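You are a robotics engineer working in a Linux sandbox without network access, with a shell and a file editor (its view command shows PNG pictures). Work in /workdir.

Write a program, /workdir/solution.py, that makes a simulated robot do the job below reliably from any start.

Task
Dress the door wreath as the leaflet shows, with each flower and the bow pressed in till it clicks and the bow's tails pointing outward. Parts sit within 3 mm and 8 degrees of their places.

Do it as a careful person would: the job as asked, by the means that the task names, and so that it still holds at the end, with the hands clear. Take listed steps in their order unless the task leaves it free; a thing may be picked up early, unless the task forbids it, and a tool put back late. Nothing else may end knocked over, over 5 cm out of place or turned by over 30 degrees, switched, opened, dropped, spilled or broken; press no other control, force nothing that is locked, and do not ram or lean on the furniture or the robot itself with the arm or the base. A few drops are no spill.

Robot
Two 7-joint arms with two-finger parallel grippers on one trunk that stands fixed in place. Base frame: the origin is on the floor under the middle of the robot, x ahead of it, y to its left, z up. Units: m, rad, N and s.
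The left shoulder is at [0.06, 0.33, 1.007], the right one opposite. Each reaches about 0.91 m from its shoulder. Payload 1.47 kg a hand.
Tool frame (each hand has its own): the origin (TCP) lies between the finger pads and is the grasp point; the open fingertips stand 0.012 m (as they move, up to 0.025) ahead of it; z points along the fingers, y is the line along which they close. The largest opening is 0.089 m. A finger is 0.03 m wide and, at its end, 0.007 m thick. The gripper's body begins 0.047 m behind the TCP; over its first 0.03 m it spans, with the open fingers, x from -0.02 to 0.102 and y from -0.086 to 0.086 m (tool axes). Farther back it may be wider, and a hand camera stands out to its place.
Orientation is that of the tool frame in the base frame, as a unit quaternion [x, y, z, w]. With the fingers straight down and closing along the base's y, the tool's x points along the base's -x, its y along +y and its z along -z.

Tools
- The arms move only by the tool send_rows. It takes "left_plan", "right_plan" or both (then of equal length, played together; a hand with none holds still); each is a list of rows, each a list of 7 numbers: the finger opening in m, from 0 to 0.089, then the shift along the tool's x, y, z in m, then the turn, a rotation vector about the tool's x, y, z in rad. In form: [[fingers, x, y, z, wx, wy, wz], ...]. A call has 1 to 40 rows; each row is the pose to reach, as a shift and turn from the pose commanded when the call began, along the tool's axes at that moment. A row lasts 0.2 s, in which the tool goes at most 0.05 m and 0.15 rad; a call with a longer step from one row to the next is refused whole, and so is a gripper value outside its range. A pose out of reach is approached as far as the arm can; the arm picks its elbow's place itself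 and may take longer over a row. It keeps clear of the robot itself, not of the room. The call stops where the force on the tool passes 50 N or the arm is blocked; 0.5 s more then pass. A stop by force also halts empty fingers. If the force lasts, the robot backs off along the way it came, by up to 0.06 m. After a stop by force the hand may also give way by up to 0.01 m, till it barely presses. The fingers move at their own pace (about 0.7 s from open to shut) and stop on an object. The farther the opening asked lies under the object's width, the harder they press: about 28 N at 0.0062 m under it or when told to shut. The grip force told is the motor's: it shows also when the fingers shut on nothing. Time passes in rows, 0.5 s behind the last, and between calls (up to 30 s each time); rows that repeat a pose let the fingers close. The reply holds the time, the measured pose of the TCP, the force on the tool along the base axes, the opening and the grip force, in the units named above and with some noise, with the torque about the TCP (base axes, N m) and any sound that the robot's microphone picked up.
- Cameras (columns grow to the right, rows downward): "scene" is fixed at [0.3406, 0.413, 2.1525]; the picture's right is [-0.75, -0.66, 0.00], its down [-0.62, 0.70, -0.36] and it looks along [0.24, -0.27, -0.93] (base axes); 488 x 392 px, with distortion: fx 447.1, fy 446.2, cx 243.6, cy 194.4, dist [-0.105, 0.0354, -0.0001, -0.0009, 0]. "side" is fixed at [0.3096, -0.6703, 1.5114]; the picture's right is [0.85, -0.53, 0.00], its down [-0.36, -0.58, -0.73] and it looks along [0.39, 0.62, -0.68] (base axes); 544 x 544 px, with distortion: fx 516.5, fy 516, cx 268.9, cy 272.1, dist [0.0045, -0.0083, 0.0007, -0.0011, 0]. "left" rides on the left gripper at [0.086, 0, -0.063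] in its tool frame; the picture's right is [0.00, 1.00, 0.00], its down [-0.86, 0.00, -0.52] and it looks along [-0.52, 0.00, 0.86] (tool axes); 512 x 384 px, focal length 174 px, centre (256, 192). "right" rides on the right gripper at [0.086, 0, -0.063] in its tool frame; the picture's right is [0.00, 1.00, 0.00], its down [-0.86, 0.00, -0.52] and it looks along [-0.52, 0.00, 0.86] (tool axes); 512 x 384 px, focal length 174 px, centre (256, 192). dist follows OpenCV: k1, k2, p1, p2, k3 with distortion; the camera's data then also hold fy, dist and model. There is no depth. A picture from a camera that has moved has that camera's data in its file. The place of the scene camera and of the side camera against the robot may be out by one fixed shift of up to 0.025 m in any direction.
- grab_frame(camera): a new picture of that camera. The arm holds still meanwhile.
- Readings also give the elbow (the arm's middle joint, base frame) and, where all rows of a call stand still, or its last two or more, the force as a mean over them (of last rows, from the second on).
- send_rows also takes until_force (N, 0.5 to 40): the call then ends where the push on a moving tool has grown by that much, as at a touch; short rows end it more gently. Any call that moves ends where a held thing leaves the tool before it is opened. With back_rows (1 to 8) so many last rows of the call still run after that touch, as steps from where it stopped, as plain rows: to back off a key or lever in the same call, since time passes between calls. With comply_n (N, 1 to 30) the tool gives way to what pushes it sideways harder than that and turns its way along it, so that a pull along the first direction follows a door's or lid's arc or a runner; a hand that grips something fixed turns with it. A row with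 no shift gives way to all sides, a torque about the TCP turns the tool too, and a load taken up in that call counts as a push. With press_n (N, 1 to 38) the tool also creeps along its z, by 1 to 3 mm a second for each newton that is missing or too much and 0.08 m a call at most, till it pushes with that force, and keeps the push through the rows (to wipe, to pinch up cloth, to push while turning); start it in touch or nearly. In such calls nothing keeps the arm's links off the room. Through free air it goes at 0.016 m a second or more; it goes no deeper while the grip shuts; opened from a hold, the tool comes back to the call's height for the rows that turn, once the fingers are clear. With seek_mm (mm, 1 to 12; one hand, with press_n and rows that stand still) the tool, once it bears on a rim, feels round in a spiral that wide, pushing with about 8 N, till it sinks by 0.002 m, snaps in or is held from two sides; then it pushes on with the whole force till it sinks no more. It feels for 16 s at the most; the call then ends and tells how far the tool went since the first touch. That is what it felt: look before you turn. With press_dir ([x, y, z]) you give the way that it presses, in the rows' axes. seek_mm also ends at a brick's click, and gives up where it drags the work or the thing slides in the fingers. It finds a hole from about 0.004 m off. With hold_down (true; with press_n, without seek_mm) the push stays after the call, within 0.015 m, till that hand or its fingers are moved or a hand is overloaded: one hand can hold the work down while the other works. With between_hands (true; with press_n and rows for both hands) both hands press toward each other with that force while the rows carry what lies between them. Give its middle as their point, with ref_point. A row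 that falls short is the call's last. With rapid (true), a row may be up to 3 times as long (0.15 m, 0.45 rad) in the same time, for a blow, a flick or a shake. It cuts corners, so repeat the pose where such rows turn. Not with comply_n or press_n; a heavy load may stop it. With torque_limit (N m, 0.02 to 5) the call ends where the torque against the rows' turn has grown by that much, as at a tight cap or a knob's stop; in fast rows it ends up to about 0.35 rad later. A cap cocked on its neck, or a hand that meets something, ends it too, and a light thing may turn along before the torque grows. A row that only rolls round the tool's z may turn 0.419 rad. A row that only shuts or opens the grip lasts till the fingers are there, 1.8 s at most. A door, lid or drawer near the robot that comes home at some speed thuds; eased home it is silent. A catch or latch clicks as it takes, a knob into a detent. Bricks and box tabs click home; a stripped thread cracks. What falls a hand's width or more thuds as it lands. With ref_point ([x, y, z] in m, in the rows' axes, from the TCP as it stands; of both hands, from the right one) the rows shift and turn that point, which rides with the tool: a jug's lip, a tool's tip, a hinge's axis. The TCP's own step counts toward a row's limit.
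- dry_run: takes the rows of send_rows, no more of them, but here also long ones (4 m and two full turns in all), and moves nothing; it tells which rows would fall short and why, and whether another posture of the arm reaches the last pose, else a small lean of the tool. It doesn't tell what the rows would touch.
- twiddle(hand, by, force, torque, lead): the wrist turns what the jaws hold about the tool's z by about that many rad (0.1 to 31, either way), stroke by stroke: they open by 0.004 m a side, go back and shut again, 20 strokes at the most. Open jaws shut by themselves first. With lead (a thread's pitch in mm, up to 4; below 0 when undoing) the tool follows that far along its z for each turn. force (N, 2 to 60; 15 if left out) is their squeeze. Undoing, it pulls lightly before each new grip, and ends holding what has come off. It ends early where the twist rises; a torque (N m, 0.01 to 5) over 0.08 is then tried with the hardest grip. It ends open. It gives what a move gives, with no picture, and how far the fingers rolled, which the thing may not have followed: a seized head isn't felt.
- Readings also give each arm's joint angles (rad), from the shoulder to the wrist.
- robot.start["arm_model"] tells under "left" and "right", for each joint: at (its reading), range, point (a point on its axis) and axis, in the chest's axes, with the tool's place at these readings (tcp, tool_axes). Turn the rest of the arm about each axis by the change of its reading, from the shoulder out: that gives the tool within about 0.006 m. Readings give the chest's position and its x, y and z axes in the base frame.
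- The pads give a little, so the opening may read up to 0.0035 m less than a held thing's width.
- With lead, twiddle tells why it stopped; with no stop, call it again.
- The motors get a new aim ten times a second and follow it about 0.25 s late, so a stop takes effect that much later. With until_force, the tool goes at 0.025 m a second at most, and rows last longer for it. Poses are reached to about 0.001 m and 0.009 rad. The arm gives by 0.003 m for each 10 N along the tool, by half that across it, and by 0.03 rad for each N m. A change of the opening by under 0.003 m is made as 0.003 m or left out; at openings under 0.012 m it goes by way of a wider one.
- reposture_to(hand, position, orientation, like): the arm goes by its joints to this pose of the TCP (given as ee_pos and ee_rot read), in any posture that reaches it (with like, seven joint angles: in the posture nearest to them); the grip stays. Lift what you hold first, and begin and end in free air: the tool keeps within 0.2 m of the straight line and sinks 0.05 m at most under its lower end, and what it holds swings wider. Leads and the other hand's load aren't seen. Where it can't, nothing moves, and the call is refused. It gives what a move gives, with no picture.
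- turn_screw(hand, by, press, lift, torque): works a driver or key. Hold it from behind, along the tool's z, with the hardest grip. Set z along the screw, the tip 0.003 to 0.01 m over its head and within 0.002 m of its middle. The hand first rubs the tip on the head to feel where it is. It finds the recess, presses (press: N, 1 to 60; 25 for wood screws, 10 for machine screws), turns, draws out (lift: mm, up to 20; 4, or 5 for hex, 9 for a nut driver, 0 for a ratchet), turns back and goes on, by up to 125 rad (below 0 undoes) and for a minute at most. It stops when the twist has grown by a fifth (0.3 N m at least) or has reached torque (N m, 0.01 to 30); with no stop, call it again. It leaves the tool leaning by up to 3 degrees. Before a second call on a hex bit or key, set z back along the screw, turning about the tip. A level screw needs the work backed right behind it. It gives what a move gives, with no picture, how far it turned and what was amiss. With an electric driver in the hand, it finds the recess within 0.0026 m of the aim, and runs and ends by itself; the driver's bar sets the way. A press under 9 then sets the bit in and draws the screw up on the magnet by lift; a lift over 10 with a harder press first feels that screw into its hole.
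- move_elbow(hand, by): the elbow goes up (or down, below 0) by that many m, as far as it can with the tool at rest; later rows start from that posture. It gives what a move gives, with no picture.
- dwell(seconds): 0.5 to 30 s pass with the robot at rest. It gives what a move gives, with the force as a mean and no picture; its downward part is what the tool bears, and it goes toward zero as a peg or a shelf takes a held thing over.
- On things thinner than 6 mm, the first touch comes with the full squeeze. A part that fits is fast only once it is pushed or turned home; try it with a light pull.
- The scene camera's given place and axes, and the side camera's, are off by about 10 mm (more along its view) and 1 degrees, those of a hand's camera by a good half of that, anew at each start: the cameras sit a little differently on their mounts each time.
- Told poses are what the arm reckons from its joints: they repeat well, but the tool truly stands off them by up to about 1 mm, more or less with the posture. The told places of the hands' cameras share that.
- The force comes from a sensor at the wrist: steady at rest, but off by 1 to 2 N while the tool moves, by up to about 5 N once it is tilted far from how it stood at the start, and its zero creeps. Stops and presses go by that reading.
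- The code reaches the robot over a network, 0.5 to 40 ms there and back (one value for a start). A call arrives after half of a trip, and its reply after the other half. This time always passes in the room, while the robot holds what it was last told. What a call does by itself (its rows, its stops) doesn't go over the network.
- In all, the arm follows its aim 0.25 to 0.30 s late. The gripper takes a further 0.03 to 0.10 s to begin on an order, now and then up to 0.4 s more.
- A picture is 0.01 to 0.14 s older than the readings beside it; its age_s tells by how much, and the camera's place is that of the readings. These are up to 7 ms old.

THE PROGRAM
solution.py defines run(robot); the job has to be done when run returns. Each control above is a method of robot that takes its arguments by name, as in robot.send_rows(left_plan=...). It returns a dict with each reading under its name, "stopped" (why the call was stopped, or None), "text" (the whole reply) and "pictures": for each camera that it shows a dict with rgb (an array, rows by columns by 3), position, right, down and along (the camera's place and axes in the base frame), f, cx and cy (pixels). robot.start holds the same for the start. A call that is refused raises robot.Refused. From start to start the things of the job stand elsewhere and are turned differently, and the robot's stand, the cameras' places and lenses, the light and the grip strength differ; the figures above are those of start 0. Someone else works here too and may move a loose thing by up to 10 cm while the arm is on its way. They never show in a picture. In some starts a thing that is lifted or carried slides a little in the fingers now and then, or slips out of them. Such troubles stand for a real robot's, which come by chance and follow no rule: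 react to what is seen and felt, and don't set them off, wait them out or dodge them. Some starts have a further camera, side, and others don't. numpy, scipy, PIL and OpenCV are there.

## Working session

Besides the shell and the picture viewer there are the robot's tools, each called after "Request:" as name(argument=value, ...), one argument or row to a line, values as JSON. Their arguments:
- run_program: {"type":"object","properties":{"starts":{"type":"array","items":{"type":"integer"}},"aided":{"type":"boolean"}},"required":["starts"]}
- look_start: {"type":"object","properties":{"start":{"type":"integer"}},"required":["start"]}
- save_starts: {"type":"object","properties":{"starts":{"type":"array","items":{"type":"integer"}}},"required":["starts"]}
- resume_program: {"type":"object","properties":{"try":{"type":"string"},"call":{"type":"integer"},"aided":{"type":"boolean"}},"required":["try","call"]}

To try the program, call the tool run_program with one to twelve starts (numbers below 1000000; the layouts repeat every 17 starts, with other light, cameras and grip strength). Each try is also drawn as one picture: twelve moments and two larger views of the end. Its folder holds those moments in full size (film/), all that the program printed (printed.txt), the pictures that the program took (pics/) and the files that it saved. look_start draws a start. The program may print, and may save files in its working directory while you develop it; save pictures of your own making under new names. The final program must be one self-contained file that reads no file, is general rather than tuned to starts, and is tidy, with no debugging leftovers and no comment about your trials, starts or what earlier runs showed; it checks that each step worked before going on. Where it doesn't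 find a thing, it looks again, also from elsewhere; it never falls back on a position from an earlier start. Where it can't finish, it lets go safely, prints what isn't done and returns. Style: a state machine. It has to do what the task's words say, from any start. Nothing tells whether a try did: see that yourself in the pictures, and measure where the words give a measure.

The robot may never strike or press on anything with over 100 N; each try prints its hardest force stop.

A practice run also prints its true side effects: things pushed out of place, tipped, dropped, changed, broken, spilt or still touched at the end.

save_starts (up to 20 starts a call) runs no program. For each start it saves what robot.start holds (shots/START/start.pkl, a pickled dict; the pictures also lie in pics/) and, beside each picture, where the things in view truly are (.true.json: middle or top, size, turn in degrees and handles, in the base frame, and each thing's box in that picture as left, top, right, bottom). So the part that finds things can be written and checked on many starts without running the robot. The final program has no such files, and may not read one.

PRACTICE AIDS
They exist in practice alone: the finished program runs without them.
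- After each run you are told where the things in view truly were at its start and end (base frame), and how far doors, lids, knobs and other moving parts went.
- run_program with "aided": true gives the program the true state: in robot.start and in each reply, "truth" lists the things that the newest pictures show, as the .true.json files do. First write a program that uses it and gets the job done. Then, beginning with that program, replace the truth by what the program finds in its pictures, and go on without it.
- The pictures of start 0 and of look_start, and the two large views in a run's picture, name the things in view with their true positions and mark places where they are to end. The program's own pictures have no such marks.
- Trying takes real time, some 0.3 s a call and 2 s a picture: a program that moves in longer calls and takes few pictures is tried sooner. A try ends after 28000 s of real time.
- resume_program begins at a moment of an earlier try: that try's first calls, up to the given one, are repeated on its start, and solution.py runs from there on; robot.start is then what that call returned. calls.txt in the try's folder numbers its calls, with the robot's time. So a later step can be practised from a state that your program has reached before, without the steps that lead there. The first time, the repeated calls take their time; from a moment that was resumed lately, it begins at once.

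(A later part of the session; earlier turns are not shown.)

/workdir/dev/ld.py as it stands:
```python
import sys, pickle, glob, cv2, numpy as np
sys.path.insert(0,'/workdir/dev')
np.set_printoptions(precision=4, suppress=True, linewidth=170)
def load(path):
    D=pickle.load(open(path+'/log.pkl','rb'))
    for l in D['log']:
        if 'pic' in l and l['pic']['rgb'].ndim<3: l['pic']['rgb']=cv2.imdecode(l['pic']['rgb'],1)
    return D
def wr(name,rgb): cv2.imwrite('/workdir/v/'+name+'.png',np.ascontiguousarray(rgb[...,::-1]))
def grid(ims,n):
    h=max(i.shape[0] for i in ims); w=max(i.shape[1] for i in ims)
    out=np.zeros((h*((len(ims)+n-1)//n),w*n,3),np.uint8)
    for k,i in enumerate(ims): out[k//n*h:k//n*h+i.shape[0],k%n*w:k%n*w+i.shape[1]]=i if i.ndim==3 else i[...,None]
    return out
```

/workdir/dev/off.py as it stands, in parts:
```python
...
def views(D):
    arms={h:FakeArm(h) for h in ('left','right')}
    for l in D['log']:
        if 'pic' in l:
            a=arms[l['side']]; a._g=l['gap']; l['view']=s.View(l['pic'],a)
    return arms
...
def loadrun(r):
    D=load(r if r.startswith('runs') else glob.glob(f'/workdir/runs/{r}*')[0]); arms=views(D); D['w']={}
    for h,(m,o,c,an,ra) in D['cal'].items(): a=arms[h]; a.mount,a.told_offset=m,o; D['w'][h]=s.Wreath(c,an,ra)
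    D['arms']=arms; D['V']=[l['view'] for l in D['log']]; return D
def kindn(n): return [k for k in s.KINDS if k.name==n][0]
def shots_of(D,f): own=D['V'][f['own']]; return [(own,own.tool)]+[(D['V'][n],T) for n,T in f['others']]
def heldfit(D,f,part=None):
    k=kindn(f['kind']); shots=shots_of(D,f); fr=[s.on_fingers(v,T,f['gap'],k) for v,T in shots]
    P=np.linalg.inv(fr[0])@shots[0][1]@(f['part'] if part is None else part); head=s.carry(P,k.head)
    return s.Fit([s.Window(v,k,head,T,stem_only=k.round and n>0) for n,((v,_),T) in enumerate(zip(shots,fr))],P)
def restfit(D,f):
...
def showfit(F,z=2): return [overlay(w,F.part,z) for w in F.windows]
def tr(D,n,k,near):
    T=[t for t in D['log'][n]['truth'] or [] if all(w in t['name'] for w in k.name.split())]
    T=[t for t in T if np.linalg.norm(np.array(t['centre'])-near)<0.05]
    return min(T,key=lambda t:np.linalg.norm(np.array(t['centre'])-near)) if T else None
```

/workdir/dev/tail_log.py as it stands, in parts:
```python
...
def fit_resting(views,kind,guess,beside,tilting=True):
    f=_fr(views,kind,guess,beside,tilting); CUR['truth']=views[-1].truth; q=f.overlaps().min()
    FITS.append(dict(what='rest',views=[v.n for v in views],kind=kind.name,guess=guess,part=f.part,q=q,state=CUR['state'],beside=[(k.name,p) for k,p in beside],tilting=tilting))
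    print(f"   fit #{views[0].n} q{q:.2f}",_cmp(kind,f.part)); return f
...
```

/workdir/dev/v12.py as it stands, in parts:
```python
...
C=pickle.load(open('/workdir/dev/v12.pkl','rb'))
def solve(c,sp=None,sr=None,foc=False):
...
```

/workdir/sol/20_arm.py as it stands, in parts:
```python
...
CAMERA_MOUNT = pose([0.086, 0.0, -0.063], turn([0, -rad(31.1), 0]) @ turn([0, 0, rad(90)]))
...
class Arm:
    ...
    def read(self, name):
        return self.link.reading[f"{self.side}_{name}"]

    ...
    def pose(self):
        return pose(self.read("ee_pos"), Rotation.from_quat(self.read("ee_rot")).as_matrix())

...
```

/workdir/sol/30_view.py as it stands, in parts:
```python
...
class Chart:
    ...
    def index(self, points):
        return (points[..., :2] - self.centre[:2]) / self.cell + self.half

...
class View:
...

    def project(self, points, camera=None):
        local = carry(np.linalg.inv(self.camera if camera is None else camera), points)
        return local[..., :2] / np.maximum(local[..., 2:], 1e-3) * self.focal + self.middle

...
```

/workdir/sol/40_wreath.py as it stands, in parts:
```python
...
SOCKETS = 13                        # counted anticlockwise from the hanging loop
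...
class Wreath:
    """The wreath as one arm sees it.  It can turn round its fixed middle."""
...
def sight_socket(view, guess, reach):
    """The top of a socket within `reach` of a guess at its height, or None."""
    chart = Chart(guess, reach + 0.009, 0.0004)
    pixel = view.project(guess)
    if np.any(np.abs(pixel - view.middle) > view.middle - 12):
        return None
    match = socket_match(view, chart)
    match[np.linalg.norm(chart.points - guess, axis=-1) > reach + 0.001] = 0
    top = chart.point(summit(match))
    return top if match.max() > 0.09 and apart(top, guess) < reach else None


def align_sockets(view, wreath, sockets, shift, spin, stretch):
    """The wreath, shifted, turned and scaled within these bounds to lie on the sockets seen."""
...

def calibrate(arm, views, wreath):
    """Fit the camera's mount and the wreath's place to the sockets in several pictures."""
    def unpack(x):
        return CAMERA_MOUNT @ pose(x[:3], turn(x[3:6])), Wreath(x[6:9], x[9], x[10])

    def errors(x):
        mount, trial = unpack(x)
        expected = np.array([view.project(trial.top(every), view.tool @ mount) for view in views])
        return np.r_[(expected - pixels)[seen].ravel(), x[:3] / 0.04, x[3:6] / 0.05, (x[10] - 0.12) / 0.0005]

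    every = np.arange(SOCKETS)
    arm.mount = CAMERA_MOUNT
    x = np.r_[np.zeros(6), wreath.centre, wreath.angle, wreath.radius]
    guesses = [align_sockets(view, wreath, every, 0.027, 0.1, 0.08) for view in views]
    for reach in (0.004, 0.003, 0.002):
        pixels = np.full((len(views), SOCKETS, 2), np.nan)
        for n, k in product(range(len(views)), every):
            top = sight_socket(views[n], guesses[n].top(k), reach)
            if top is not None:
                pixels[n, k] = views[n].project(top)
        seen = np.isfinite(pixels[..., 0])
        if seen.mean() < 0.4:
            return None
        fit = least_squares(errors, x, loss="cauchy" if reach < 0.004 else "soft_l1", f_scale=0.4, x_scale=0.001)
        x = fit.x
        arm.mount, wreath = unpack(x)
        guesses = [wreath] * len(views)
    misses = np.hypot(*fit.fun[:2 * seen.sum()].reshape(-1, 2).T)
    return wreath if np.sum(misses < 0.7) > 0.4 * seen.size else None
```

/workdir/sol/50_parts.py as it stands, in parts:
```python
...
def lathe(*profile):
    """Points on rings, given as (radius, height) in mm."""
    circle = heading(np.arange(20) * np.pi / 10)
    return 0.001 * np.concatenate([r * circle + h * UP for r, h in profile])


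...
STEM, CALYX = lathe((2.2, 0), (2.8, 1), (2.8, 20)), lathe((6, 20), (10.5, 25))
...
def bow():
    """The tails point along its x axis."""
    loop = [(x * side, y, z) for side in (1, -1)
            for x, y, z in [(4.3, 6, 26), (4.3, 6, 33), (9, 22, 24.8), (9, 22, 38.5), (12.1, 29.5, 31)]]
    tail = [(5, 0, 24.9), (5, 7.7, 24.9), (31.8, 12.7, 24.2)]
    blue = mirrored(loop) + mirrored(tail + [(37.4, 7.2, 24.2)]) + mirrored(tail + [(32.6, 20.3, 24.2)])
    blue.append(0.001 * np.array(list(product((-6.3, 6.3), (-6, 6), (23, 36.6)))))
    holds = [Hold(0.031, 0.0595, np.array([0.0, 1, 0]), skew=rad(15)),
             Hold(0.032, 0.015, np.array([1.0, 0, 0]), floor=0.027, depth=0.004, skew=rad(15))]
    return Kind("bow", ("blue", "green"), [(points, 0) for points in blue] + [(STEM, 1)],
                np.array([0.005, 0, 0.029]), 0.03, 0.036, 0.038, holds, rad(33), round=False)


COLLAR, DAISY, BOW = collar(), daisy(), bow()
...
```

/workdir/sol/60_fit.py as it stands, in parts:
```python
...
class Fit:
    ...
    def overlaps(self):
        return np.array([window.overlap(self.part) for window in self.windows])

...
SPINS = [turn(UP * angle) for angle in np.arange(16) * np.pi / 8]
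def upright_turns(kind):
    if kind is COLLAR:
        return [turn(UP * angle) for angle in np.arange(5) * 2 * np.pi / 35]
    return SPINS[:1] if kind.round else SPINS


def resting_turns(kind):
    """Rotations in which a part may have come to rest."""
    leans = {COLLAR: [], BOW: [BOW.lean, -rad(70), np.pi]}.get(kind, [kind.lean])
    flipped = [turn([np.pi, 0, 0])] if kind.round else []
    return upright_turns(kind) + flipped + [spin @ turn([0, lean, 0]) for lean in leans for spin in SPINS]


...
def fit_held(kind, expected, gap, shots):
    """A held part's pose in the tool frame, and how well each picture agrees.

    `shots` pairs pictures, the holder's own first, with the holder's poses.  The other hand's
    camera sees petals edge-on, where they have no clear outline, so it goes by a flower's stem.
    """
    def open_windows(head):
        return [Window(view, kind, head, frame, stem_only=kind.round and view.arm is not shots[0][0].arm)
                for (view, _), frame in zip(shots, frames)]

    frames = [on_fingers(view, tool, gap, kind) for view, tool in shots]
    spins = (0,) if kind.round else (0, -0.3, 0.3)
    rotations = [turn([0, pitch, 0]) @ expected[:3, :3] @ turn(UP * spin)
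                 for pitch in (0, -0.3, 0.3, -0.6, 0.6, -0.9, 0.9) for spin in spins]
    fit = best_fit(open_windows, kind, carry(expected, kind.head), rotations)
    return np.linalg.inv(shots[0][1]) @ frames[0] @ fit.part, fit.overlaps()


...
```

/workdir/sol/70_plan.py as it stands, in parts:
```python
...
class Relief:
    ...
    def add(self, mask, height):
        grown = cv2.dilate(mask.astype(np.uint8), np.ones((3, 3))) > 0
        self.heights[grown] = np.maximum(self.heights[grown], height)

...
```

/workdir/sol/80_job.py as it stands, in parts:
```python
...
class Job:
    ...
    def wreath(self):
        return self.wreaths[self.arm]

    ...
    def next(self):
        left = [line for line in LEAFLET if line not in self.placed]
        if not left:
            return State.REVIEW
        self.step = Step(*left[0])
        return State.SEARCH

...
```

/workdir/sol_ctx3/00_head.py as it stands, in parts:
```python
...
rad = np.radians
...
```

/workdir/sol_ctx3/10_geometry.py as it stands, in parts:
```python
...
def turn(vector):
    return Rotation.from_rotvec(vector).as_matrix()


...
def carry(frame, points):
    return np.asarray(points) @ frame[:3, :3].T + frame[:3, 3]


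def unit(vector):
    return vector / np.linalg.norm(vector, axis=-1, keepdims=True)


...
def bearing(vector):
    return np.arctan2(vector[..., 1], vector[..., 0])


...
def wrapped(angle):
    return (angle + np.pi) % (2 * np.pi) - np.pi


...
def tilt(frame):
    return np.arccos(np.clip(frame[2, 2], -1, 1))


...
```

Request:
run_program(
  starts=[25],
  aided=true,
)

```text
start 25: the program ran to its end; ended at 220 s after 211 calls; force stops 0; side effects: dw bow is still touched; picture: runs/020_start25/film.png
truly, at the start (base frame, m): leaf collar middle [0.873, 0.304, 0.745], turned 131.0 degrees; leaf collar middle [0.733, 0.185, 0.745], turned -168.0 degrees; leaf collar middle [0.729, -0.289, 0.745], turned -11.0 degrees; leaf collar middle [0.86, -0.461, 0.745], turned 134.0 degrees; blue ribbon bow middle [0.747, -0.548, 0.759], turned 85.0 degrees; purple paper rose middle [0.636, -0.223, 0.752], turned 63.0 degrees; red paper gerbera middle [0.497, 0.319, 0.758], turned 148.0 degrees; white paper daisy middle [0.731, 0.395, 0.758], turned -74.0 degrees; pink paper rose middle [0.847, -0.288, 0.752], turned -163.0 degrees; yellow paper gerbera middle [0.509, -0.44, 0.754], turned 57.0 degrees; white paper daisy middle [0.702, 0.297, 0.758], turned 87.0 degrees; white paper daisy middle [0.715, -0.376, 0.758], turned -17.0 degrees; yellow paper gerbera middle [0.601, 0.408, 0.758], turned 79.0 degrees; pink paper rose middle [0.555, 0.23, 0.766], turned -87.0 degrees; white paper daisy middle [0.56, -0.278, 0.762], turned -90.0 degrees; red paper gerbera middle [0.631, -0.527, 0.758], turned -113.0 degrees
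truly, at the end (base frame, m): leaf collar middle [0.873, 0.304, 0.745], turned 131.0 degrees; leaf collar middle [0.733, 0.185, 0.745], turned -168.0 degrees; leaf collar middle [0.729, -0.289, 0.745], turned -11.0 degrees; leaf collar middle [0.86, -0.461, 0.745], turned 134.0 degrees; blue ribbon bow middle [0.462, -0.386, 0.948], turned -179.0 degrees; purple paper rose middle [0.636, -0.223, 0.752], turned 63.0 degrees; red paper gerbera middle [0.497, 0.319, 0.758], turned 148.0 degrees; white paper daisy middle [0.731, 0.395, 0.758], turned -74.0 degrees; pink paper rose middle [0.847, -0.288, 0.752], turned -163.0 degrees; yellow paper gerbera middle [0.509, -0.44, 0.754], turned 57.0 degrees; white paper daisy middle [0.702, 0.297, 0.758], turned 87.0 degrees; white paper daisy middle [0.715, -0.376, 0.758], turned -17.0 degrees; yellow paper gerbera middle [0.601, 0.408, 0.758], turned 79.0 degrees; pink paper rose middle [0.555, 0.23, 0.766], turned -87.0 degrees; white paper daisy middle [0.56, -0.278, 0.762], turned -90.0 degrees; red paper gerbera middle [0.631, -0.527, 0.758], turned -113.0 degrees
                                                                                                                                                                                                                                                                                                                                                                                                                                                                                                                                                                                                                                                                                                                                                                                                                                                                                                                                                                                                                                                                                                                                                                                                                                                                                                                 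                                                                                                                                                                                                                                                                                                                                                                                                                                                                                                                                                                                                                                                                                                                                                                                                                                                                                                                                                                                                                                                                                                                                                                                                                                                             
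real 197 pictures 24
```

```bash
cd /workdir && grep -v '^ *$' runs/020_start25/printed.txt | cut -c1-200 | head -70
```

```text
  [0] prepare l
   reposture right True [ 0.45 -0.4   0.98] [ 0 20  0] [ 1.3 -0.7 -0.7  2.3 -0.4  1.4 -2.4]
   reposture left True [0.5  0.52 1.  ] [ 0 40  0] [ 1.8 -0.5 -1.4  2.  -0.5  1.3 -2.5]
[72] == bow 6
  [72] inspect r
   fit #20 q0.91 at [ 0.746 -0.548  0.759] tilt 0 | err [-1.2  0.2 -0.3] true tilt 0 yawerr -0.1
  [84] pick r
   reposture right True [ 0.7  -0.54  0.95] [-95   0   0] [-2.6 -0.6  2.   1.8  0.8  0.8 -0.6]
   feel 2.0 False [-95   0   0] left [-0.3 -0.2 -0.3] dF [ 0.3 -0.2  0.1] 
   grip True w0.015 asked 0.0145 gap 0.017 f 11.3
== [ 1.2  0.5 -1.2  1.8 -2.1 -0.6  2.4] [107]
[120]
   unwind right [ 1.2  0.5 -1.2  1.8 -2.1 -0.6  2.4] [ 0.8 -0.8 -0.9  2.5 -0.8  0.9  0.4]
[129] True [ 0.4505 -0.4002  0.9818]
== [ 2.3  0.5 -2.3  2.  -2.4 -0.9  2.5] [129]
[141]
   unwind right [ 2.2  0.6 -2.3  2.  -2.3 -1.   2.4] [ 0.8 -0.8 -0.9  2.5 -0.8  1.   0.4]
[148] True [ 0.4506 -0.4006  0.9815]
== [-0.7 -0.5  0.8  2.6 -1.8 -0.5  1.7] [148]
[160]
   unwind right [-0.7 -0.5  0.8  2.6 -1.8 -0.5  1.8] [ 0.8 -0.8 -0.9  2.5 -0.8  0.9  0.4]
[166] True [ 0.4508 -0.4002  0.9808]
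== [ 2.1  0.8 -2.5  2.6  0.8  1.  -0.8] [166]
   reposture right False [ 0.34 -0.41  0.95] [ -6 -19   4] [ 1.  -0.7 -1.1  2.3 -0.4  1.6  0.3]
   reposture right False [ 0.35 -0.42  0.95] [ -8 -14   3] [ 1.  -0.7 -1.1  2.3 -0.4  1.6  0.3]
   reposture right False [ 0.36 -0.43  0.95] [-9 -7  2] [ 1.  -0.7 -1.1  2.3 -0.4  1.6  0.3]
   reposture right False [ 0.39 -0.43  0.95] [-8  1  2] [ 1.  -0.7 -1.1  2.3 -0.4  1.6  0.3]
   reposture right False [ 0.41 -0.42  0.95] [-6 11  2] [ 1.  -0.7 -1.1  2.3 -0.4  1.6  0.3]
   reposture right False [ 0.42 -0.41  0.99] [-3 23  3] [ 1.  -0.7 -1.1  2.3 -0.4  1.6  0.3]
[172]
   unwind right [ 1.  -0.7 -1.1  2.3 -0.4  1.6  0.3] [ 0.8 -0.8 -0.9  2.5 -0.8  0.9  0.4]
[175] True [ 0.4507 -0.4008  0.9813]
== [-1.7  0.8  2.1  2.3  2.2 -1.2 -2.4] [175]
[190]
   reposture right True [ 0.45 -0.4   0.98] [ 0 20  0] [-2.2  0.9  2.2  2.5 -0.6  0.8  0.2]
   unwind right [-1.7  0.9  2.1  2.3  2.2 -1.2 -2.4] [-2.2  0.9  2.2  2.5 -0.9  1.   0.5]
[201] True [ 0.4509 -0.3975  0.979 ]
== [-0.9  0.7  1.2  2.2 -1.9 -0.4  0.8] [201]
[214]
   reposture right True [ 0.45 -0.4   0.98] [ 0 20  0] [-2.   0.9  2.   2.5 -1.1  0.7  0.5]
   unwind right [-0.9  0.7  1.2  2.2 -1.9 -0.4  0.8] [-2.2  0.9  2.2  2.5 -0.9  1.   0.5]
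[220] True [ 0.4506 -0.3974  0.9788]
real 197 pictures 24
```

```bash
cd /workdir && cat > dev/v14.py <<'EOF'
from v12 import *
for sp,sr in ((None,None),(0.0005,0.002),(0.0003,0.001),(0.001,0.004)):
    X={k:solve(c,sp,sr) for k,c in C.items()}
    A=np.array([x[9] for x,_ in X.values()]); Cx=np.array([x[6:9] for x,_ in X.values()])
    d=np.array([X[r,'left'][0][6:9]-X[r,'right'][0][6:9] for r,h in X if h=='left' and (r,'right') in X])
    good=[np.sum(np.linalg.norm(res,axis=-1)<0.7) for _,res in X.values()]
    print(sp,sr,'ang',A.round(3),'\n  x',(Cx[:,0].mean()*1000).round(1),(Cx[:,0].std()*1000).round(2),'z',(Cx[:,2].mean()*1000).round(1),(Cx[:,2].std()*1000).round(2),'L-R',(d.mean(0)*1000).round(1),(d.std(0)*1000).round(2),'\n  good',good)
EOF
time python dev/v14.py
```

```text
None None ang [ 0.004  0.004  0.004  0.001  0.003  0.007  0.001  0.001  0.     0.004  0.     0.003  0.002 -0.001 -0.004  0.003  0.004  0.002  0.005  0.005 -0.003  0.007  0.001  0.007
 -0.003 -0.029] 
  x 679.7 0.7 z 766.9 0.68 L-R [-0.1  0.3  0.1] [0.74 0.83 0.93] 
  good [np.int64(80), np.int64(79), np.int64(79), np.int64(76), np.int64(80), np.int64(76), np.int64(80), np.int64(80), np.int64(80), np.int64(80), np.int64(80), np.int64(76), np.int64(80), np.int64(79), np.int64(68), np.int64(78), np.int64(78), np.int64(75), np.int64(80), np.int64(80), np.int64(80), np.int64(80), np.int64(80), np.int64(77), np.int64(81), np.int64(38)]
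0.0005 0.002 ang [ 0.004  0.003  0.001  0.002  0.003  0.002  0.     0.002 -0.001  0.002 -0.001  0.002 -0.001  0.002 -0.003  0.001  0.001  0.003  0.005  0.004 -0.001  0.004  0.     0.001
 -0.001 -0.011] 
  x 679.8 0.62 z 766.8 0.61 L-R [-0.1  0.3  0.1] [0.62 0.83 0.89] 
  good [np.int64(80), np.int64(80), np.int64(80), np.int64(76), np.int64(80), np.int64(81), np.int64(80), np.int64(81), np.int64(80), np.int64(81), np.int64(80), np.int64(81), np.int64(80), np.int64(81), np.int64(81), np.int64(81), np.int64(79), np.int64(75), np.int64(80), np.int64(81), np.int64(81), np.int64(80), np.int64(80), np.int64(81), np.int64(81), np.int64(78)]
0.0003 0.001 ang [ 0.004  0.003  0.001  0.002  0.003  0.003  0.     0.001 -0.001  0.003 -0.001  0.003 -0.     0.001 -0.003  0.001  0.001  0.003  0.005  0.004 -0.002  0.005 -0.     0.003
 -0.002 -0.015] 
  x 679.7 0.67 z 766.9 0.64 L-R [-0.1  0.3  0.1] [0.68 0.81 0.89] 
  good [np.int64(80), np.int64(80), np.int64(80), np.int64(76), np.int64(80), np.int64(81), np.int64(80), np.int64(81), np.int64(80), np.int64(81), np.int64(80), np.int64(81), np.int64(80), np.int64(81), np.int64(81), np.int64(81), np.int64(79), np.int64(75), np.int64(80), np.int64(81), np.int64(81), np.int64(80), np.int64(80), np.int64(81), np.int64(81), np.int64(77)]
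0.001 0.004 ang [ 0.004  0.003  0.001  0.003  0.004  0.001  0.001  0.002 -0.002  0.002 -0.001  0.002 -0.002  0.003 -0.002  0.001  0.001  0.004  0.004  0.004 -0.001  0.003  0.001 -0.001
 -0.    -0.009] 
  x 679.8 0.55 z 766.7 0.61 L-R [-0.   0.3  0.1] [0.55 0.85 0.91] 
  good [np.int64(80), np.int64(80), np.int64(80), np.int64(76), np.int64(80), np.int64(81), np.int64(80), np.int64(81), np.int64(80), np.int64(81), np.int64(80), np.int64(81), np.int64(80), np.int64(81), np.int64(81), np.int64(81), np.int64(79), np.int64(75), np.int64(80), np.int64(81), np.int64(81), np.int64(80), np.int64(80), np.int64(81), np.int64(81), np.int64(78)]
real	0m16.851s
user	0m31.830s
sys	0m0.102s
```

```bash
cd /workdir && python - <<'EOF'
p='sol/40_wreath.py'; s=open(p).read()
a=s.index('def calibrate(')
s=s[:a]+'''def calibrate(arm, views, wreath):
    """Fit the camera's mount and the wreath's place to the sockets in several pictures.

    The unknowns are the mount's shift and turn, the wreath's centre, angle and radius, and a
    slight shift and turn of each picture's told pose.
    """
    def adopt(x):
        arm.mount = CAMERA_MOUNT @ pose(x[:3], turn(x[3:6]))
        for view, frame, error in zip(views, told, x[11:].reshape(-1, 6)):
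            view.told = frame @ pose(error[:3], turn(error[3:]))
        return Wreath(x[6:9], x[9], x[10])

    def errors(x):
        tops = adopt(x).top(every)
        return np.r_[(np.array([view.project(tops) for view in views]) - pixels)[seen].ravel(), (x - start) / leeway]

    every, told = np.arange(SOCKETS), [view.told for view in views]
    x = start = np.r_[np.zeros(6), wreath.centre, wreath.angle, wreath.radius, np.zeros(6 * len(views))]
    leeway = np.r_[[0.04] * 3, [0.05] * 3, [1.0] * 4, 0.0005, ([0.0014] * 3 + [0.006] * 3) * len(views)]
    adopt(x)
    guesses = [align_sockets(view, wreath, every, 0.027, 0.1, 0.08) for view in views]
    for reach in (0.004, 0.003, 0.002):
        pixels = np.full((len(views), SOCKETS, 2), np.nan)
        for n, k in product(range(len(views)), every):
            top = sight_socket(views[n], guesses[n].top(k), reach)
            if top is not None:
                pixels[n, k] = views[n].project(top)
        seen = np.isfinite(pixels[..., 0])
        if seen.mean() < 0.4:
            return None
        fit = least_squares(errors, x, loss="cauchy" if reach < 0.004 else "soft_l1", f_scale=0.4, x_scale=0.001)
        x = fit.x
        guesses = [adopt(x)] * len(views)
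    misses = np.hypot(*fit.fun[:2 * seen.sum()].reshape(-1, 2).T)
    return guesses[0] if np.sum(misses < 0.7) > 0.4 * seen.size else None
'''
s=s.replace("match.max() > 0.09","match.max() > 0.06")
open(p,'w').write(s)
p='sol/30_view.py'; s=open(p).read()
s=s.replace('''    def project(self, points, camera=None):
        local = carry(np.linalg.inv(self.camera if camera is None else camera), points)''','''    def project(self, points):
        local = carry(np.linalg.inv(self.camera), points)''')
open(p,'w').write(s)
EOF
cat > dev/v15.py <<'EOF'
from off import *
import time
for r in sorted(glob.glob('/workdir/runs/01[36]_*')):
    D=load(r); arms=views(D); L=D['log']; out=r[-2:]
    for h,i0 in (('left',0),('right',10)):
        a=arms[h]; LL=L[i0:i0+10]
        if any(l['side']!=h or l['tag']!='prepare' for l in LL): continue
        V=[l['view'] for l in LL]; rough=next(filter(None,map(s.find_wreath,V[2::-1])))
        a.told_offset=np.mean([l['tool'][:3,3]-l['view'].told[:3,3] for l in LL[3:]],0)
        t=time.time(); w=s.calibrate(a,V[3:],rough)
        out+=f" {h[0]} "+('FAIL' if w is None else f"{(w.centre*1000).round(1)} {w.angle:.3f} dm {((a.mount-D['cal'][h][0])[:3,3]*1000).round(1) if h in D['cal'] else ''}")+f" {time.time()-t:.1f}s"
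    print(out)
from scipy.spatial import ConvexHull
P=s.BOW.points; H=ConvexHull(P); com=np.array([0.004,0,0.027]); seen=set()
for sx,e in zip(H.simplices,H.equations):
    n=e[:3]; on=P[np.abs(P@n+e[3])<2e-4]; q=com-n*(com@n+e[3])
    u=s.unit(np.cross(n,[.3,.5,.7])); v=np.cross(n,u); hull=cv2.convexHull(np.float32(np.c_[on@u,on@v]*1000)); d=cv2.pointPolygonTest(hull,(float(q@u*1000),float(q@v*1000)),True)
    key=tuple(n.round(2))
    if d>-2 and key not in seen: seen.add(key); print('up',-n.round(2),'tilt',np.degrees(np.arccos(-n[2])).round(),'margin',round(d,1),'com h',(-(com@n+e[3])*1000).round(1))
EOF
python dev/v15.py
```

```text
18 l [678.7 149.2 766.9] 0.001 dm [ 0.4 -0.2  0.3] 3.0s r [679.8 149.5 766.8] 0.002 dm [-0.   0.   0.1] 2.9s
19 l [681.4 -48.5 766.9] 0.005 dm [-0.1  0.1  0.1] 2.7s r [680.6 -50.1 767.9] 0.001 dm [-0.  -0.1 -0. ] 2.4s
21 l [680.3 -50.3 766.9] -0.001 dm [-0.  0. -0.] 2.6s r [680.1 -50.3 766.7] 0.002 dm [ 0.   0.  -0.1] 2.6s
24 l [679.9  49.9 767. ] -0.001 dm [-0.1  0.2  0.2] 2.8s r [679.9  50.4 767. ] 0.002 dm [-0.2  0.1 -0. ] 2.6s
25 l [679.6 -50.1 766.5] -0.000 dm [-0.1 -0.1  0. ] 2.6s r [678.9 -50.3 765.6] 0.002 dm [-0.1  0.6 -0.1] 3.2s
27 l [679.9  49.  767.7] -0.002 dm [0.  0.3 0.1] 2.6s r [680.1  49.9 766.8] 0.002 dm [-0.2  0.2 -0.1] 2.6s
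17 l [679.   49.3 766.3] -0.002 dm [ 0.1 -0.2  0.1] 2.7s r [680.   49.6 768.4] 0.001 dm [ 0.6  0.1 -0.9] 2.8s
18 l [678.8 149.2 766.5] 0.001 dm [ 0.2 -0.1  0.2] 2.6s r [679.8 149.5 766.4] 0.003 dm [-0. -0.  0.] 2.5s
20 l [679.9  50.7 766.6] 0.005 dm [0.1 0.2 0. ] 2.7s r [679.7  50.1 766.8] 0.004 dm [-0.1  0.1  0.1] 2.6s
22 l [679.2 -50.1 767.3] -0.002 dm [ 0. -0.  0.] 2.8s r [679.2 -49.8 765.8] 0.004 dm [-0.  0. -0.] 3.6s
25 l [679.6 -50.1 766.4] 0.000 dm [-0.4 -0.2  0. ] 3.1s r [678.9 -50.5 765.7] 0.001 dm [-0.1  0.5 -0.2] 3.0s
28 l [680.3  49.7 767.7] -0.001 dm [-0.   0.1  0.3] 3.6s r [680.6  47.1 766.6] -0.013 dm  3.4s
up [0.96 0.   0.3 ] tilt 73.0 margin 8.6 com h 14.2
up [-0.    0.75  0.66] tilt 49.0 margin 1.8 com h 19.5
up [-0.1   0.73  0.68] tilt 47.0 margin 0.9 com h 19.5
up [-0.57  0.    0.82] tilt 35.0 margin 3.2 com h 21.2
up [-0.53  0.19  0.83] tilt 34.0 margin 1.4 com h 21.4
up [-0.55  0.09  0.83] tilt 34.0 margin -0.5 com h 21.4
up [-0.4   0.4   0.82] tilt 34.0 margin 0.2 com h 21.9
up [0.53 0.53 0.66] tilt 49.0 margin -1.6 com h 21.6
up [0.33 0.64 0.69] tilt 46.0 margin -1.9 com h 21.5
up [-0.55 -0.09  0.83] tilt 34.0 margin -0.5 com h 21.4
up [-0.53 -0.19  0.83] tilt 34.0 margin 1.4 com h 21.4
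up [ 0.33 -0.64  0.69] tilt 46.0 margin -1.9 com h 21.5
up [ 0.53 -0.53  0.66] tilt 49.0 margin -1.6 com h 21.6
up [-0.   -0.75  0.66] tilt 49.0 margin 1.8 com h 19.5
up [-0.1  -0.73  0.68] tilt 47.0 margin 0.9 com h 19.5
up [-0.4  -0.4   0.82] tilt 34.0 margin 0.2 com h 21.9
up [ 0.92 -0.   -0.38] tilt 112.0 margin 2.5 com h 16.4
up [-0.45  0.   -0.89] tilt 153.0 margin 0.7 com h 12.5
up [-0. -0. -1.] tilt 180.0 margin 5.0 com h 11.5
up [ 0. -0.  1.] tilt 0.0 margin -1.8 com h 27.0
```

```bash
cd /workdir && python - <<'EOF'
p='sol/60_fit.py'; s=open(p).read()
s=s.replace('''    leans = {COLLAR: [], BOW: [BOW.lean, -rad(70), np.pi]}.get(kind, [kind.lean])
    flipped = [turn([np.pi, 0, 0])] if kind.round else []
    return upright_turns(kind) + flipped + [spin @ turn([0, lean, 0]) for lean in leans for spin in SPINS]
''','''    leans = [] if kind is COLLAR else [(0, kind.lean)]
    if kind is BOW:                 # on its back, on either loop, or on its head
        leans += list(rad([(0, -72), (47, 0), (-47, 0), (0, 165)]))
    flipped = [turn([np.pi, 0, 0])] if kind.round else []
    return upright_turns(kind) + flipped + [spin @ turn([*lean, 0]) for lean in leans for spin in SPINS]
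''')
s=s.replace('''    camera sees petals edge-on, where they have no clear outline, so it goes by a flower's stem.
''','''    camera sees petals and ribbon edge-on, where they have no clear outline, so it goes by the stem.
''')
s=s.replace("stem_only=kind.round and view.arm is not shots[0][0].arm)","stem_only=kind is not COLLAR and view.arm is not shots[0][0].arm)")
open(p,'w').write(s)
p='sol/50_parts.py'; s=open(p).read()
s=s.replace("[(points, 0) for points in blue] + [(STEM, 1)],","[(points, 0) for points in blue] + [(STEM, 1), (lathe((5, 20), (7, 23)), 1)],")
open(p,'w').write(s)
p='dev/off.py'; s=open(p).read()
s=s.replace("stem_only=k.round and n>0","stem_only=k is not s.COLLAR and n>0")
s+='''
def cmp(D,n,k,part):
    c=s.carry(part,[0.013*(k is s.BOW),0,k.height/2]); t=tr(D,n,k,c); o=f"tilt {np.degrees(s.tilt(part)):.0f}"
    if t:
        o+=f" ({t['tilt']}) err {((c-t['centre'])*1000).round(1)}"
        if k is s.BOW: o+=f" yaw {np.degrees(s.wrapped(s.bearing(part[:3,0])-s.rad(t['yaw']-90))):.1f}"
    return o
'''
open(p,'w').write(s)
EOF
cat > dev/v16.py <<'EOF'
from off import *
ims=[]
for r in sorted(glob.glob('/workdir/runs/016_*')):
    D=loadrun('runs/'+r.split('/')[-1]); last=None
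    for f in D['fits']:
        if f['what']=='held' and f['kind']=='bow':
            if last is not None and np.abs(last-f['part']).max()<0.02: continue
            last=f['part']; sh=shots_of(D,f); P,q=s.fit_held(s.BOW,f['expected'],f['gap'],sh)
            print(r[-2:],f['own'],'old %.2f'%f['q'],cmp(D,f['own'],s.BOW,sh[0][1]@f['part']),'| new',q.round(2),cmp(D,f['own'],s.BOW,sh[0][1]@P),((P-f['part'])[:3,3]*1000).round(1))
            ims+=showfit(heldfit(D,f,P),2)
wr('a',grid(ims[:24],6))
EOF
python dev/v16.py
```

```text
17 35 old 0.39 tilt 11 (11) err [-0.5 -0.3  1. ] yaw 0.6 | new [0.78 0.72 0.5 ] tilt 12 (11) err [-0.8  0.4 -0.3] yaw 2.2 [-0.6 -0.8  0.9]
17 51 old 0.52 tilt 13 (12) err [-0.3 -1.8  1.4] yaw 0.2 | new [0.79 0.74 0.84] tilt 13 (12) err [-0.3 -1.6  1.6] yaw -0.9 [ 0.2 -0.1 -0.2]
18 39 old 0.23 tilt 19 (20) err [-0.9 -0.9  0.1] yaw 0.8 | new [0.75 0.72 0.86] tilt 20 (20) err [-0.9 -1.1  0.3] yaw 2.6 [-0.2  1.   0.3]
18 55 old 0.37 tilt 18 (18) err [ 0.1 -0.9  0.3] yaw 0.7 | new [0.88 0.78 0.85] tilt 19 (18) err [ 0.4 -0.6  0.8] yaw 2.0 [-0.3  0.7 -0.2]
18 64 old 0.36 tilt 17 (18) err [ 0.  -0.6  0.5] yaw 0.8 | new [0.87 0.77 0.85] tilt 19 (18) err [ 0.3 -0.6  0.9] yaw 2.0 [-0.8  0.9 -0. ]
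18 103 old 0.36 tilt 18 (18) err [-0.2 -0.3  0.8] yaw 1.2 | new [0.88 0.82 0.84] tilt 19 (18) err [ 0.3 -0.2  1.4] yaw 2.7 [-0.5  1.1 -0.1]
18 119 old 0.34 tilt 18 (18) err [ 0.6 -0.3  0.7] yaw 1.0 | new [0.87 0.76 0.84] tilt 19 (18) err [ 1.  -0.4  1.1] yaw 2.0 [-0.5  0.9 -0.1]
22 35 old 0.35 tilt 23 (22) err [-1.2  2.2  0. ] yaw 1.2 | new [0.88 0.74 0.88] tilt 24 (22) err [-0.2  1.5  1.5] yaw -0.7 [ 0.7 -2.3 -1.3]
22 44 old 0.36 tilt 25 (22) err [-1.3  2.4  0.6] yaw 1.0 | new [0.88 0.72 0.81] tilt 26 (22) err [-0.7  2.1  1.4] yaw -0.8 [ 0.3 -2.1 -0.8]
22 51 old 0.10 tilt 45 (46) err [-0.5  0.9  1.3] yaw 1.3 | new [0.83 0.89 0.5 ] tilt 45 (46) err [-0.7  1.4  0.4] yaw 0.4 [-1.2  0.2  0.5]
22 54 old 0.10 tilt 43 (45) err [-0.3 -0.2  2.3] yaw 2.9 | new [0.83 0.89 0.51] tilt 46 (45) err [-0.4  0.5  1.8] yaw 3.1 [-1.7 -0.4 -0.2]
22 67 old 0.09 tilt 42 (44) err [ 0.1 -0.1  1.4] yaw -0.4 | new [0.83 0.86 0.58] tilt 45 (44) err [-0.1  0.6  0.8] yaw -0.2 [-2.2 -0.2 -0.4]
22 83 old 0.07 tilt 44 (46) err [-0.7  0.   1.7] yaw 0.2 | new [0.83 0.9  0.62] tilt 48 (46) err [-0.9  0.7  1.3] yaw 0.5 [-2.  -0.3 -0.6]
22 92 old 0.10 tilt 41 (44) err [-0.2  0.1  1.6] yaw -3.2 | new [0.85 0.9  0.25] tilt 42 (44) err [-0.4  0.6  0.9] yaw -3.0 [-0.8  0.5  0.4]
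22 102 old 0.03 tilt 39 (45) err [-0.2 -0.1  0.8] yaw -3.1 | new [0.84 0.89 0.2 ] tilt 42 (45) err [-0.6  0.5  0.6] yaw -3.4 [-2.1  0.5 -0.7]
22 105 old 0.06 tilt 41 (45) err [0.2 0.7 0.9] yaw -3.5 | new [0.85 0.84 0.23] tilt 43 (45) err [-0.3  1.3 -0.2] yaw -3.8 [-1.7  0.8  0.3]
22 115 old 0.14 tilt 44 (45) err [-0.4  0.8  1.4] yaw -0.2 | new [0.84 0.91 0.54] tilt 47 (45) err [-0.6  1.4  0.8] yaw 0.0 [-1.8 -0.3 -0.2]
22 121 old 0.07 tilt 42 (45) err [-0.3  0.3  1.1] yaw -0.6 | new [0.84 0.87 0.49] tilt 46 (45) err [-0.6  1.1  0.7] yaw -0.4 [-2.3 -0.2 -0.6]
25 35 old 0.26 tilt 20 (20) err [-1.2  0.3 -0.5] yaw -1.0 | new [0.79 0.78 0.84] tilt 21 (20) err [-0.5 -0.3  0.1] yaw -2.9 [ 0.4 -1.5 -0.3]
25 67 old 0.26 tilt 15 (15) err [-0.9  0.7 -1.4] yaw 0.0 | new [0.77 0.73 0.79] tilt 14 (15) err [-0.4 -0.1 -0.8] yaw -1.1 [ 1.  -1.1 -0.3]
```

View /workdir/v/a.png

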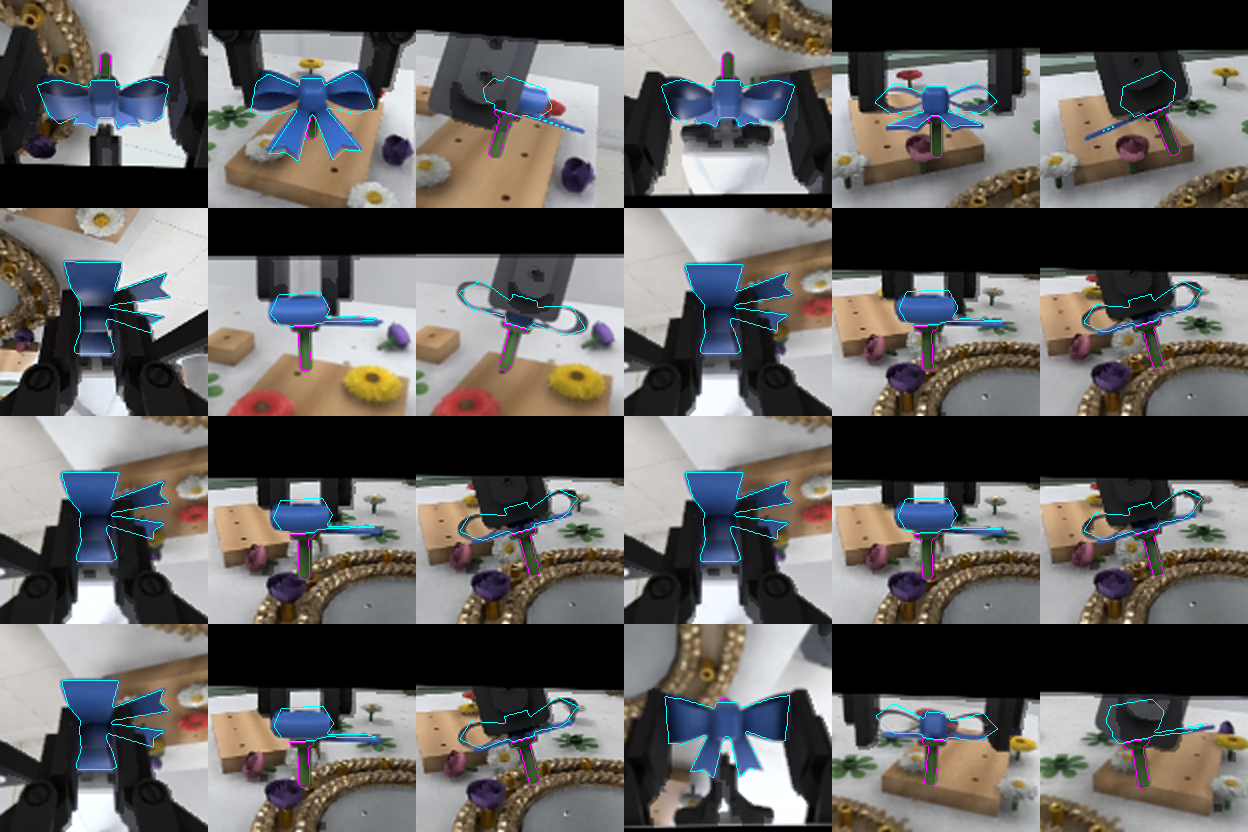

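```bash
cd /workdir && cat > dev/v17.py <<'EOF'
from off import *
ims=[]
D=loadrun('runs/016_start22')
for f in D['fits']:
    if f['what']=='held' and f['own'] in (51,92,102,115):
        sh=shots_of(D,f); P,q=s.fit_held(s.BOW,f['expected'],f['gap'],sh); ims+=showfit(heldfit(D,f,P),2); print(f['gap'],P.round(3))
D=loadrun('runs/016_start20')
for f in D['fits']:
    if f['what']=='rest' and f['kind']=='bow':
        F=s.fit_resting([D['V'][n] for n in f['views']],s.BOW,f['guess'],[(kindn(a),p) for a,p in f['beside']],f['tilting'])
        print(f['views'],'old %.2f'%f['q'],cmp(D,f['views'][-1],s.BOW,f['part']),'| new',F.overlaps().round(2),cmp(D,f['views'][-1],s.BOW,F.part))
        if len(ims)<24: ims+=showfit(F,2)
wr('a',grid(ims[:24],6))
EOF
python dev/v17.py; python dev/brief.py 016_start22 016_start20
```

```text
0.0588 [[-0.416 -0.013  0.909 -0.028]
 [-0.008  1.     0.011  0.   ]
 [-0.909 -0.003 -0.417  0.025]
 [ 0.     0.     0.     1.   ]]
0.0588 [[-0.479  0.081  0.874 -0.028]
 [ 0.001  0.996 -0.092  0.003]
 [-0.878 -0.043 -0.478  0.026]
 [ 0.     0.     0.     1.   ]]
0.0588 [[-0.466  0.079  0.881 -0.027]
 [-0.     0.996 -0.09   0.003]
 [-0.885 -0.042 -0.464  0.026]
 [ 0.     0.     0.     1.   ]]
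0.0592 [[-0.398 -0.01   0.917 -0.028]
 [-0.006  1.     0.008  0.   ]
 [-0.917 -0.002 -0.398  0.025]
 [ 0.     0.     0.     1.   ]]
[35, 36, 37] old 0.88 tilt 0 (0) err [-0.2  0.2  0.4] yaw -0.1 | new [0.93 0.89 0.88] tilt 0 (0) err [-0.2  0.2  0.3] yaw -0.1
[39, 40, 41] old 0.51 tilt 45 (46) err [13.8  7.5 -2.4] yaw 125.2 | new [0.85 0.83 0.85] tilt 45 (46) err [-0.5  0.6  0.3] yaw -1.1
[43, 44, 45] old 0.54 tilt 55 (46) err [ 9.2 13.7  1.5] yaw -169.0 | new [0.82 0.84 0.85] tilt 45 (46) err [-0.1  0.9  0.4] yaw -1.2
[47, 48, 49] old 0.53 tilt 53 (46) err [ 0.  15.2  0.5] yaw -160.4 | new [0.8  0.84 0.87] tilt 46 (46) err [-0.5  0.3  0.1] yaw 2.4
[50, 51, 52] old 0.54 tilt 53 (46) err [ 0.1 14.7 -0.6] yaw -160.4 | new [0.8  0.85 0.87] tilt 46 (46) err [-0.5  0.4  0.1] yaw 2.4
[53, 54, 55] old 0.54 tilt 53 (46) err [ 0.3 15.  -0.3] yaw -162.1 | new [0.8  0.84 0.87] tilt 46 (46) err [-0.5  0.4  0.5] yaw 2.4
[57, 58, 59] old 0.55 tilt 55 (46) err [ 1.3 16.8  1.1] yaw -170.3 | new [0.8  0.84 0.86] tilt 46 (46) err [-0.8  0.6  0.4] yaw -1.5
[60, 61, 62] old 0.54 tilt 57 (46) err [ 1.7 16.9  2.5] yaw -172.0 | new [0.78 0.84 0.86] tilt 46 (46) err [-0.7  0.6  0.5] yaw -1.3
[64, 65, 66] old 0.54 tilt 57 (46) err [ 1.9 17.2  2. ] yaw -172.7 | new [0.81 0.85 0.87] tilt 46 (46) err [-0.5  0.7  0.4] yaw -1.4
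[68, 69, 70] old 0.49 tilt 57 (46) err [-5.5 11.   5.3] yaw -136.2 | new [0.79 0.84 0.85] tilt 46 (46) err [-0.5 -0.8 -0.1] yaw 2.4
[71, 72, 73] old 0.51 tilt 57 (46) err [-5.5 10.7  5.3] yaw -128.1 | new [0.79 0.86 0.85] tilt 46 (46) err [-0.5 -0.8 -0.2] yaw 2.4
[75, 76, 77] old 0.49 tilt 55 (46) err [-5.3 11.8  6.1] yaw -135.8 | new [0.79 0.85 0.84] tilt 46 (46) err [-0.3  0.  -0.1] yaw 2.3
[78, 79, 80] old 0.50 tilt 57 (46) err [-5.1 11.9  5.4] yaw -133.4 | new [0.8  0.85 0.86] tilt 46 (46) err [-0.5 -0.1 -0.2] yaw 2.3
[81, 82, 83] old 0.51 tilt 56 (46) err [-5.4 11.7  5.8] yaw -129.7 | new [0.8  0.84 0.84] tilt 46 (46) err [-0.5  0.1 -0. ] yaw 2.4
[84, 85, 86] old 0.55 tilt 56 (46) err [-4.4 15.8  2.3] yaw -167.5 | new [0.81 0.86 0.85] tilt 47 (46) err [-0.6 -0.   0.4] yaw 2.5
[87, 88, 89] old 0.51 tilt 56 (46) err [-5.3 12.   5.9] yaw -130.1 | new [0.8  0.86 0.85] tilt 47 (46) err [-0.4  0.1  0.2] yaw 2.6
[90, 91, 92] old 0.50 tilt 57 (46) err [-5.2 11.8  5.5] yaw -133.9 | new [0.79 0.85 0.85] tilt 46 (46) err [-0.4 -0.1  0.1] yaw 2.1
[93, 94, 95] old 0.50 tilt 56 (46) err [-5.1 11.9  5.5] yaw -132.4 | new [0.8  0.86 0.85] tilt 47 (46) err [-0.6  0.1  0.2] yaw 2.7
[96, 97, 98] old 0.51 tilt 57 (46) err [-5.4 11.8  5.2] yaw -130.3 | new [0.81 0.86 0.85] tilt 47 (46) err [-0.5  0.2 -0. ] yaw 2.7
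[99, 100, 101] old 0.50 tilt 57 (46) err [-5.3 11.3  5.7] yaw -129.5 | new [0.78 0.83 0.85] tilt 46 (46) err [-0.4 -0.   0.2] yaw 2.2
[102, 103, 104] old 0.53 tilt 56 (46) err [-3.9 15.9  2.8] yaw -168.8 | new [0.79 0.83 0.85] tilt 46 (46) err [-0.3 -0.  -0.3] yaw 2.0
[105, 106, 107] old 0.50 tilt 56 (46) err [-5.1 11.7  6.1] yaw -133.3 | new [0.79 0.85 0.85] tilt 46 (46) err [-0.4 -0.1 -0.2] yaw 2.4
[108, 109, 110] old 0.55 tilt 57 (46) err [-4.2 16.3  2.3] yaw -169.5 | new [0.8  0.84 0.85] tilt 47 (46) err [-0.5  0.  -0.1] yaw 2.5
# 016_start22
R R 
[72] purple rose 5: f.83 g5 h.63 L.73 -o f.90 snap 
[153] bow 6: f.90 y-0.1 g8 h.35 {measure: it is not clear how it sits in the fing} h.34 {measure: it is not clear how it sits in the fing} h.34 {measure: it is not clear how it sits in the fing} h.36 {measure: it is not clear how it sits in the fing} STAGE T f.58t68 y1.1 g8 h.10 {measure: it is not clear how it sits in the fing} h.10 {measure: it is not clear how it sits in the fing} h.08 {measure: it is not clear how it sits in the fing} h.08 {measure: it is not clear how it sits in the fing} STAGE T f.58t68 y0.2 g7 h.09 {measure: it is not clear how it sits in the fing} h.08 {measure: it is not clear how it sits in the fing} h.06 {measure: it is not clear how it sits in the fing} h.08 {mea
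# 016_start20
R R 
[70] purple rose 5: f.89t60 g9 h.62 L.74 xL.98 xL.98 xL.98 xL.96 -o f.85 snap 
[185] bow 6: f.88 y-0.1 {pick: it is no longer where it was seen} f.51t45 y125.2 T {pick: the fingers met something on the way down} f.54t55 y-169.0 T <[252] stopped in row 3 (right hand): the held thing lef> g0 {pick: the fingers did not get hold of it} f.53t53 y-160.4 {pick: there is no way to take it} f.54t53 y-160.4 {pick: there is no way to take it} f.54t53 y-162.1 T {pick: the fingers met something on the way down} f.55t55 y-170.3 {pick: there is no way to take it} f.54t57 y-172.0 {pick: the right arm fell short} f.54t57 y-172.7 T g0 {pick: the fingers did not get hold of it} f.49t57 y-136.2 {pick: there is no way to take it} f.51t57 y-128.1 g1 {pick: the fingers did not get hold of it
```

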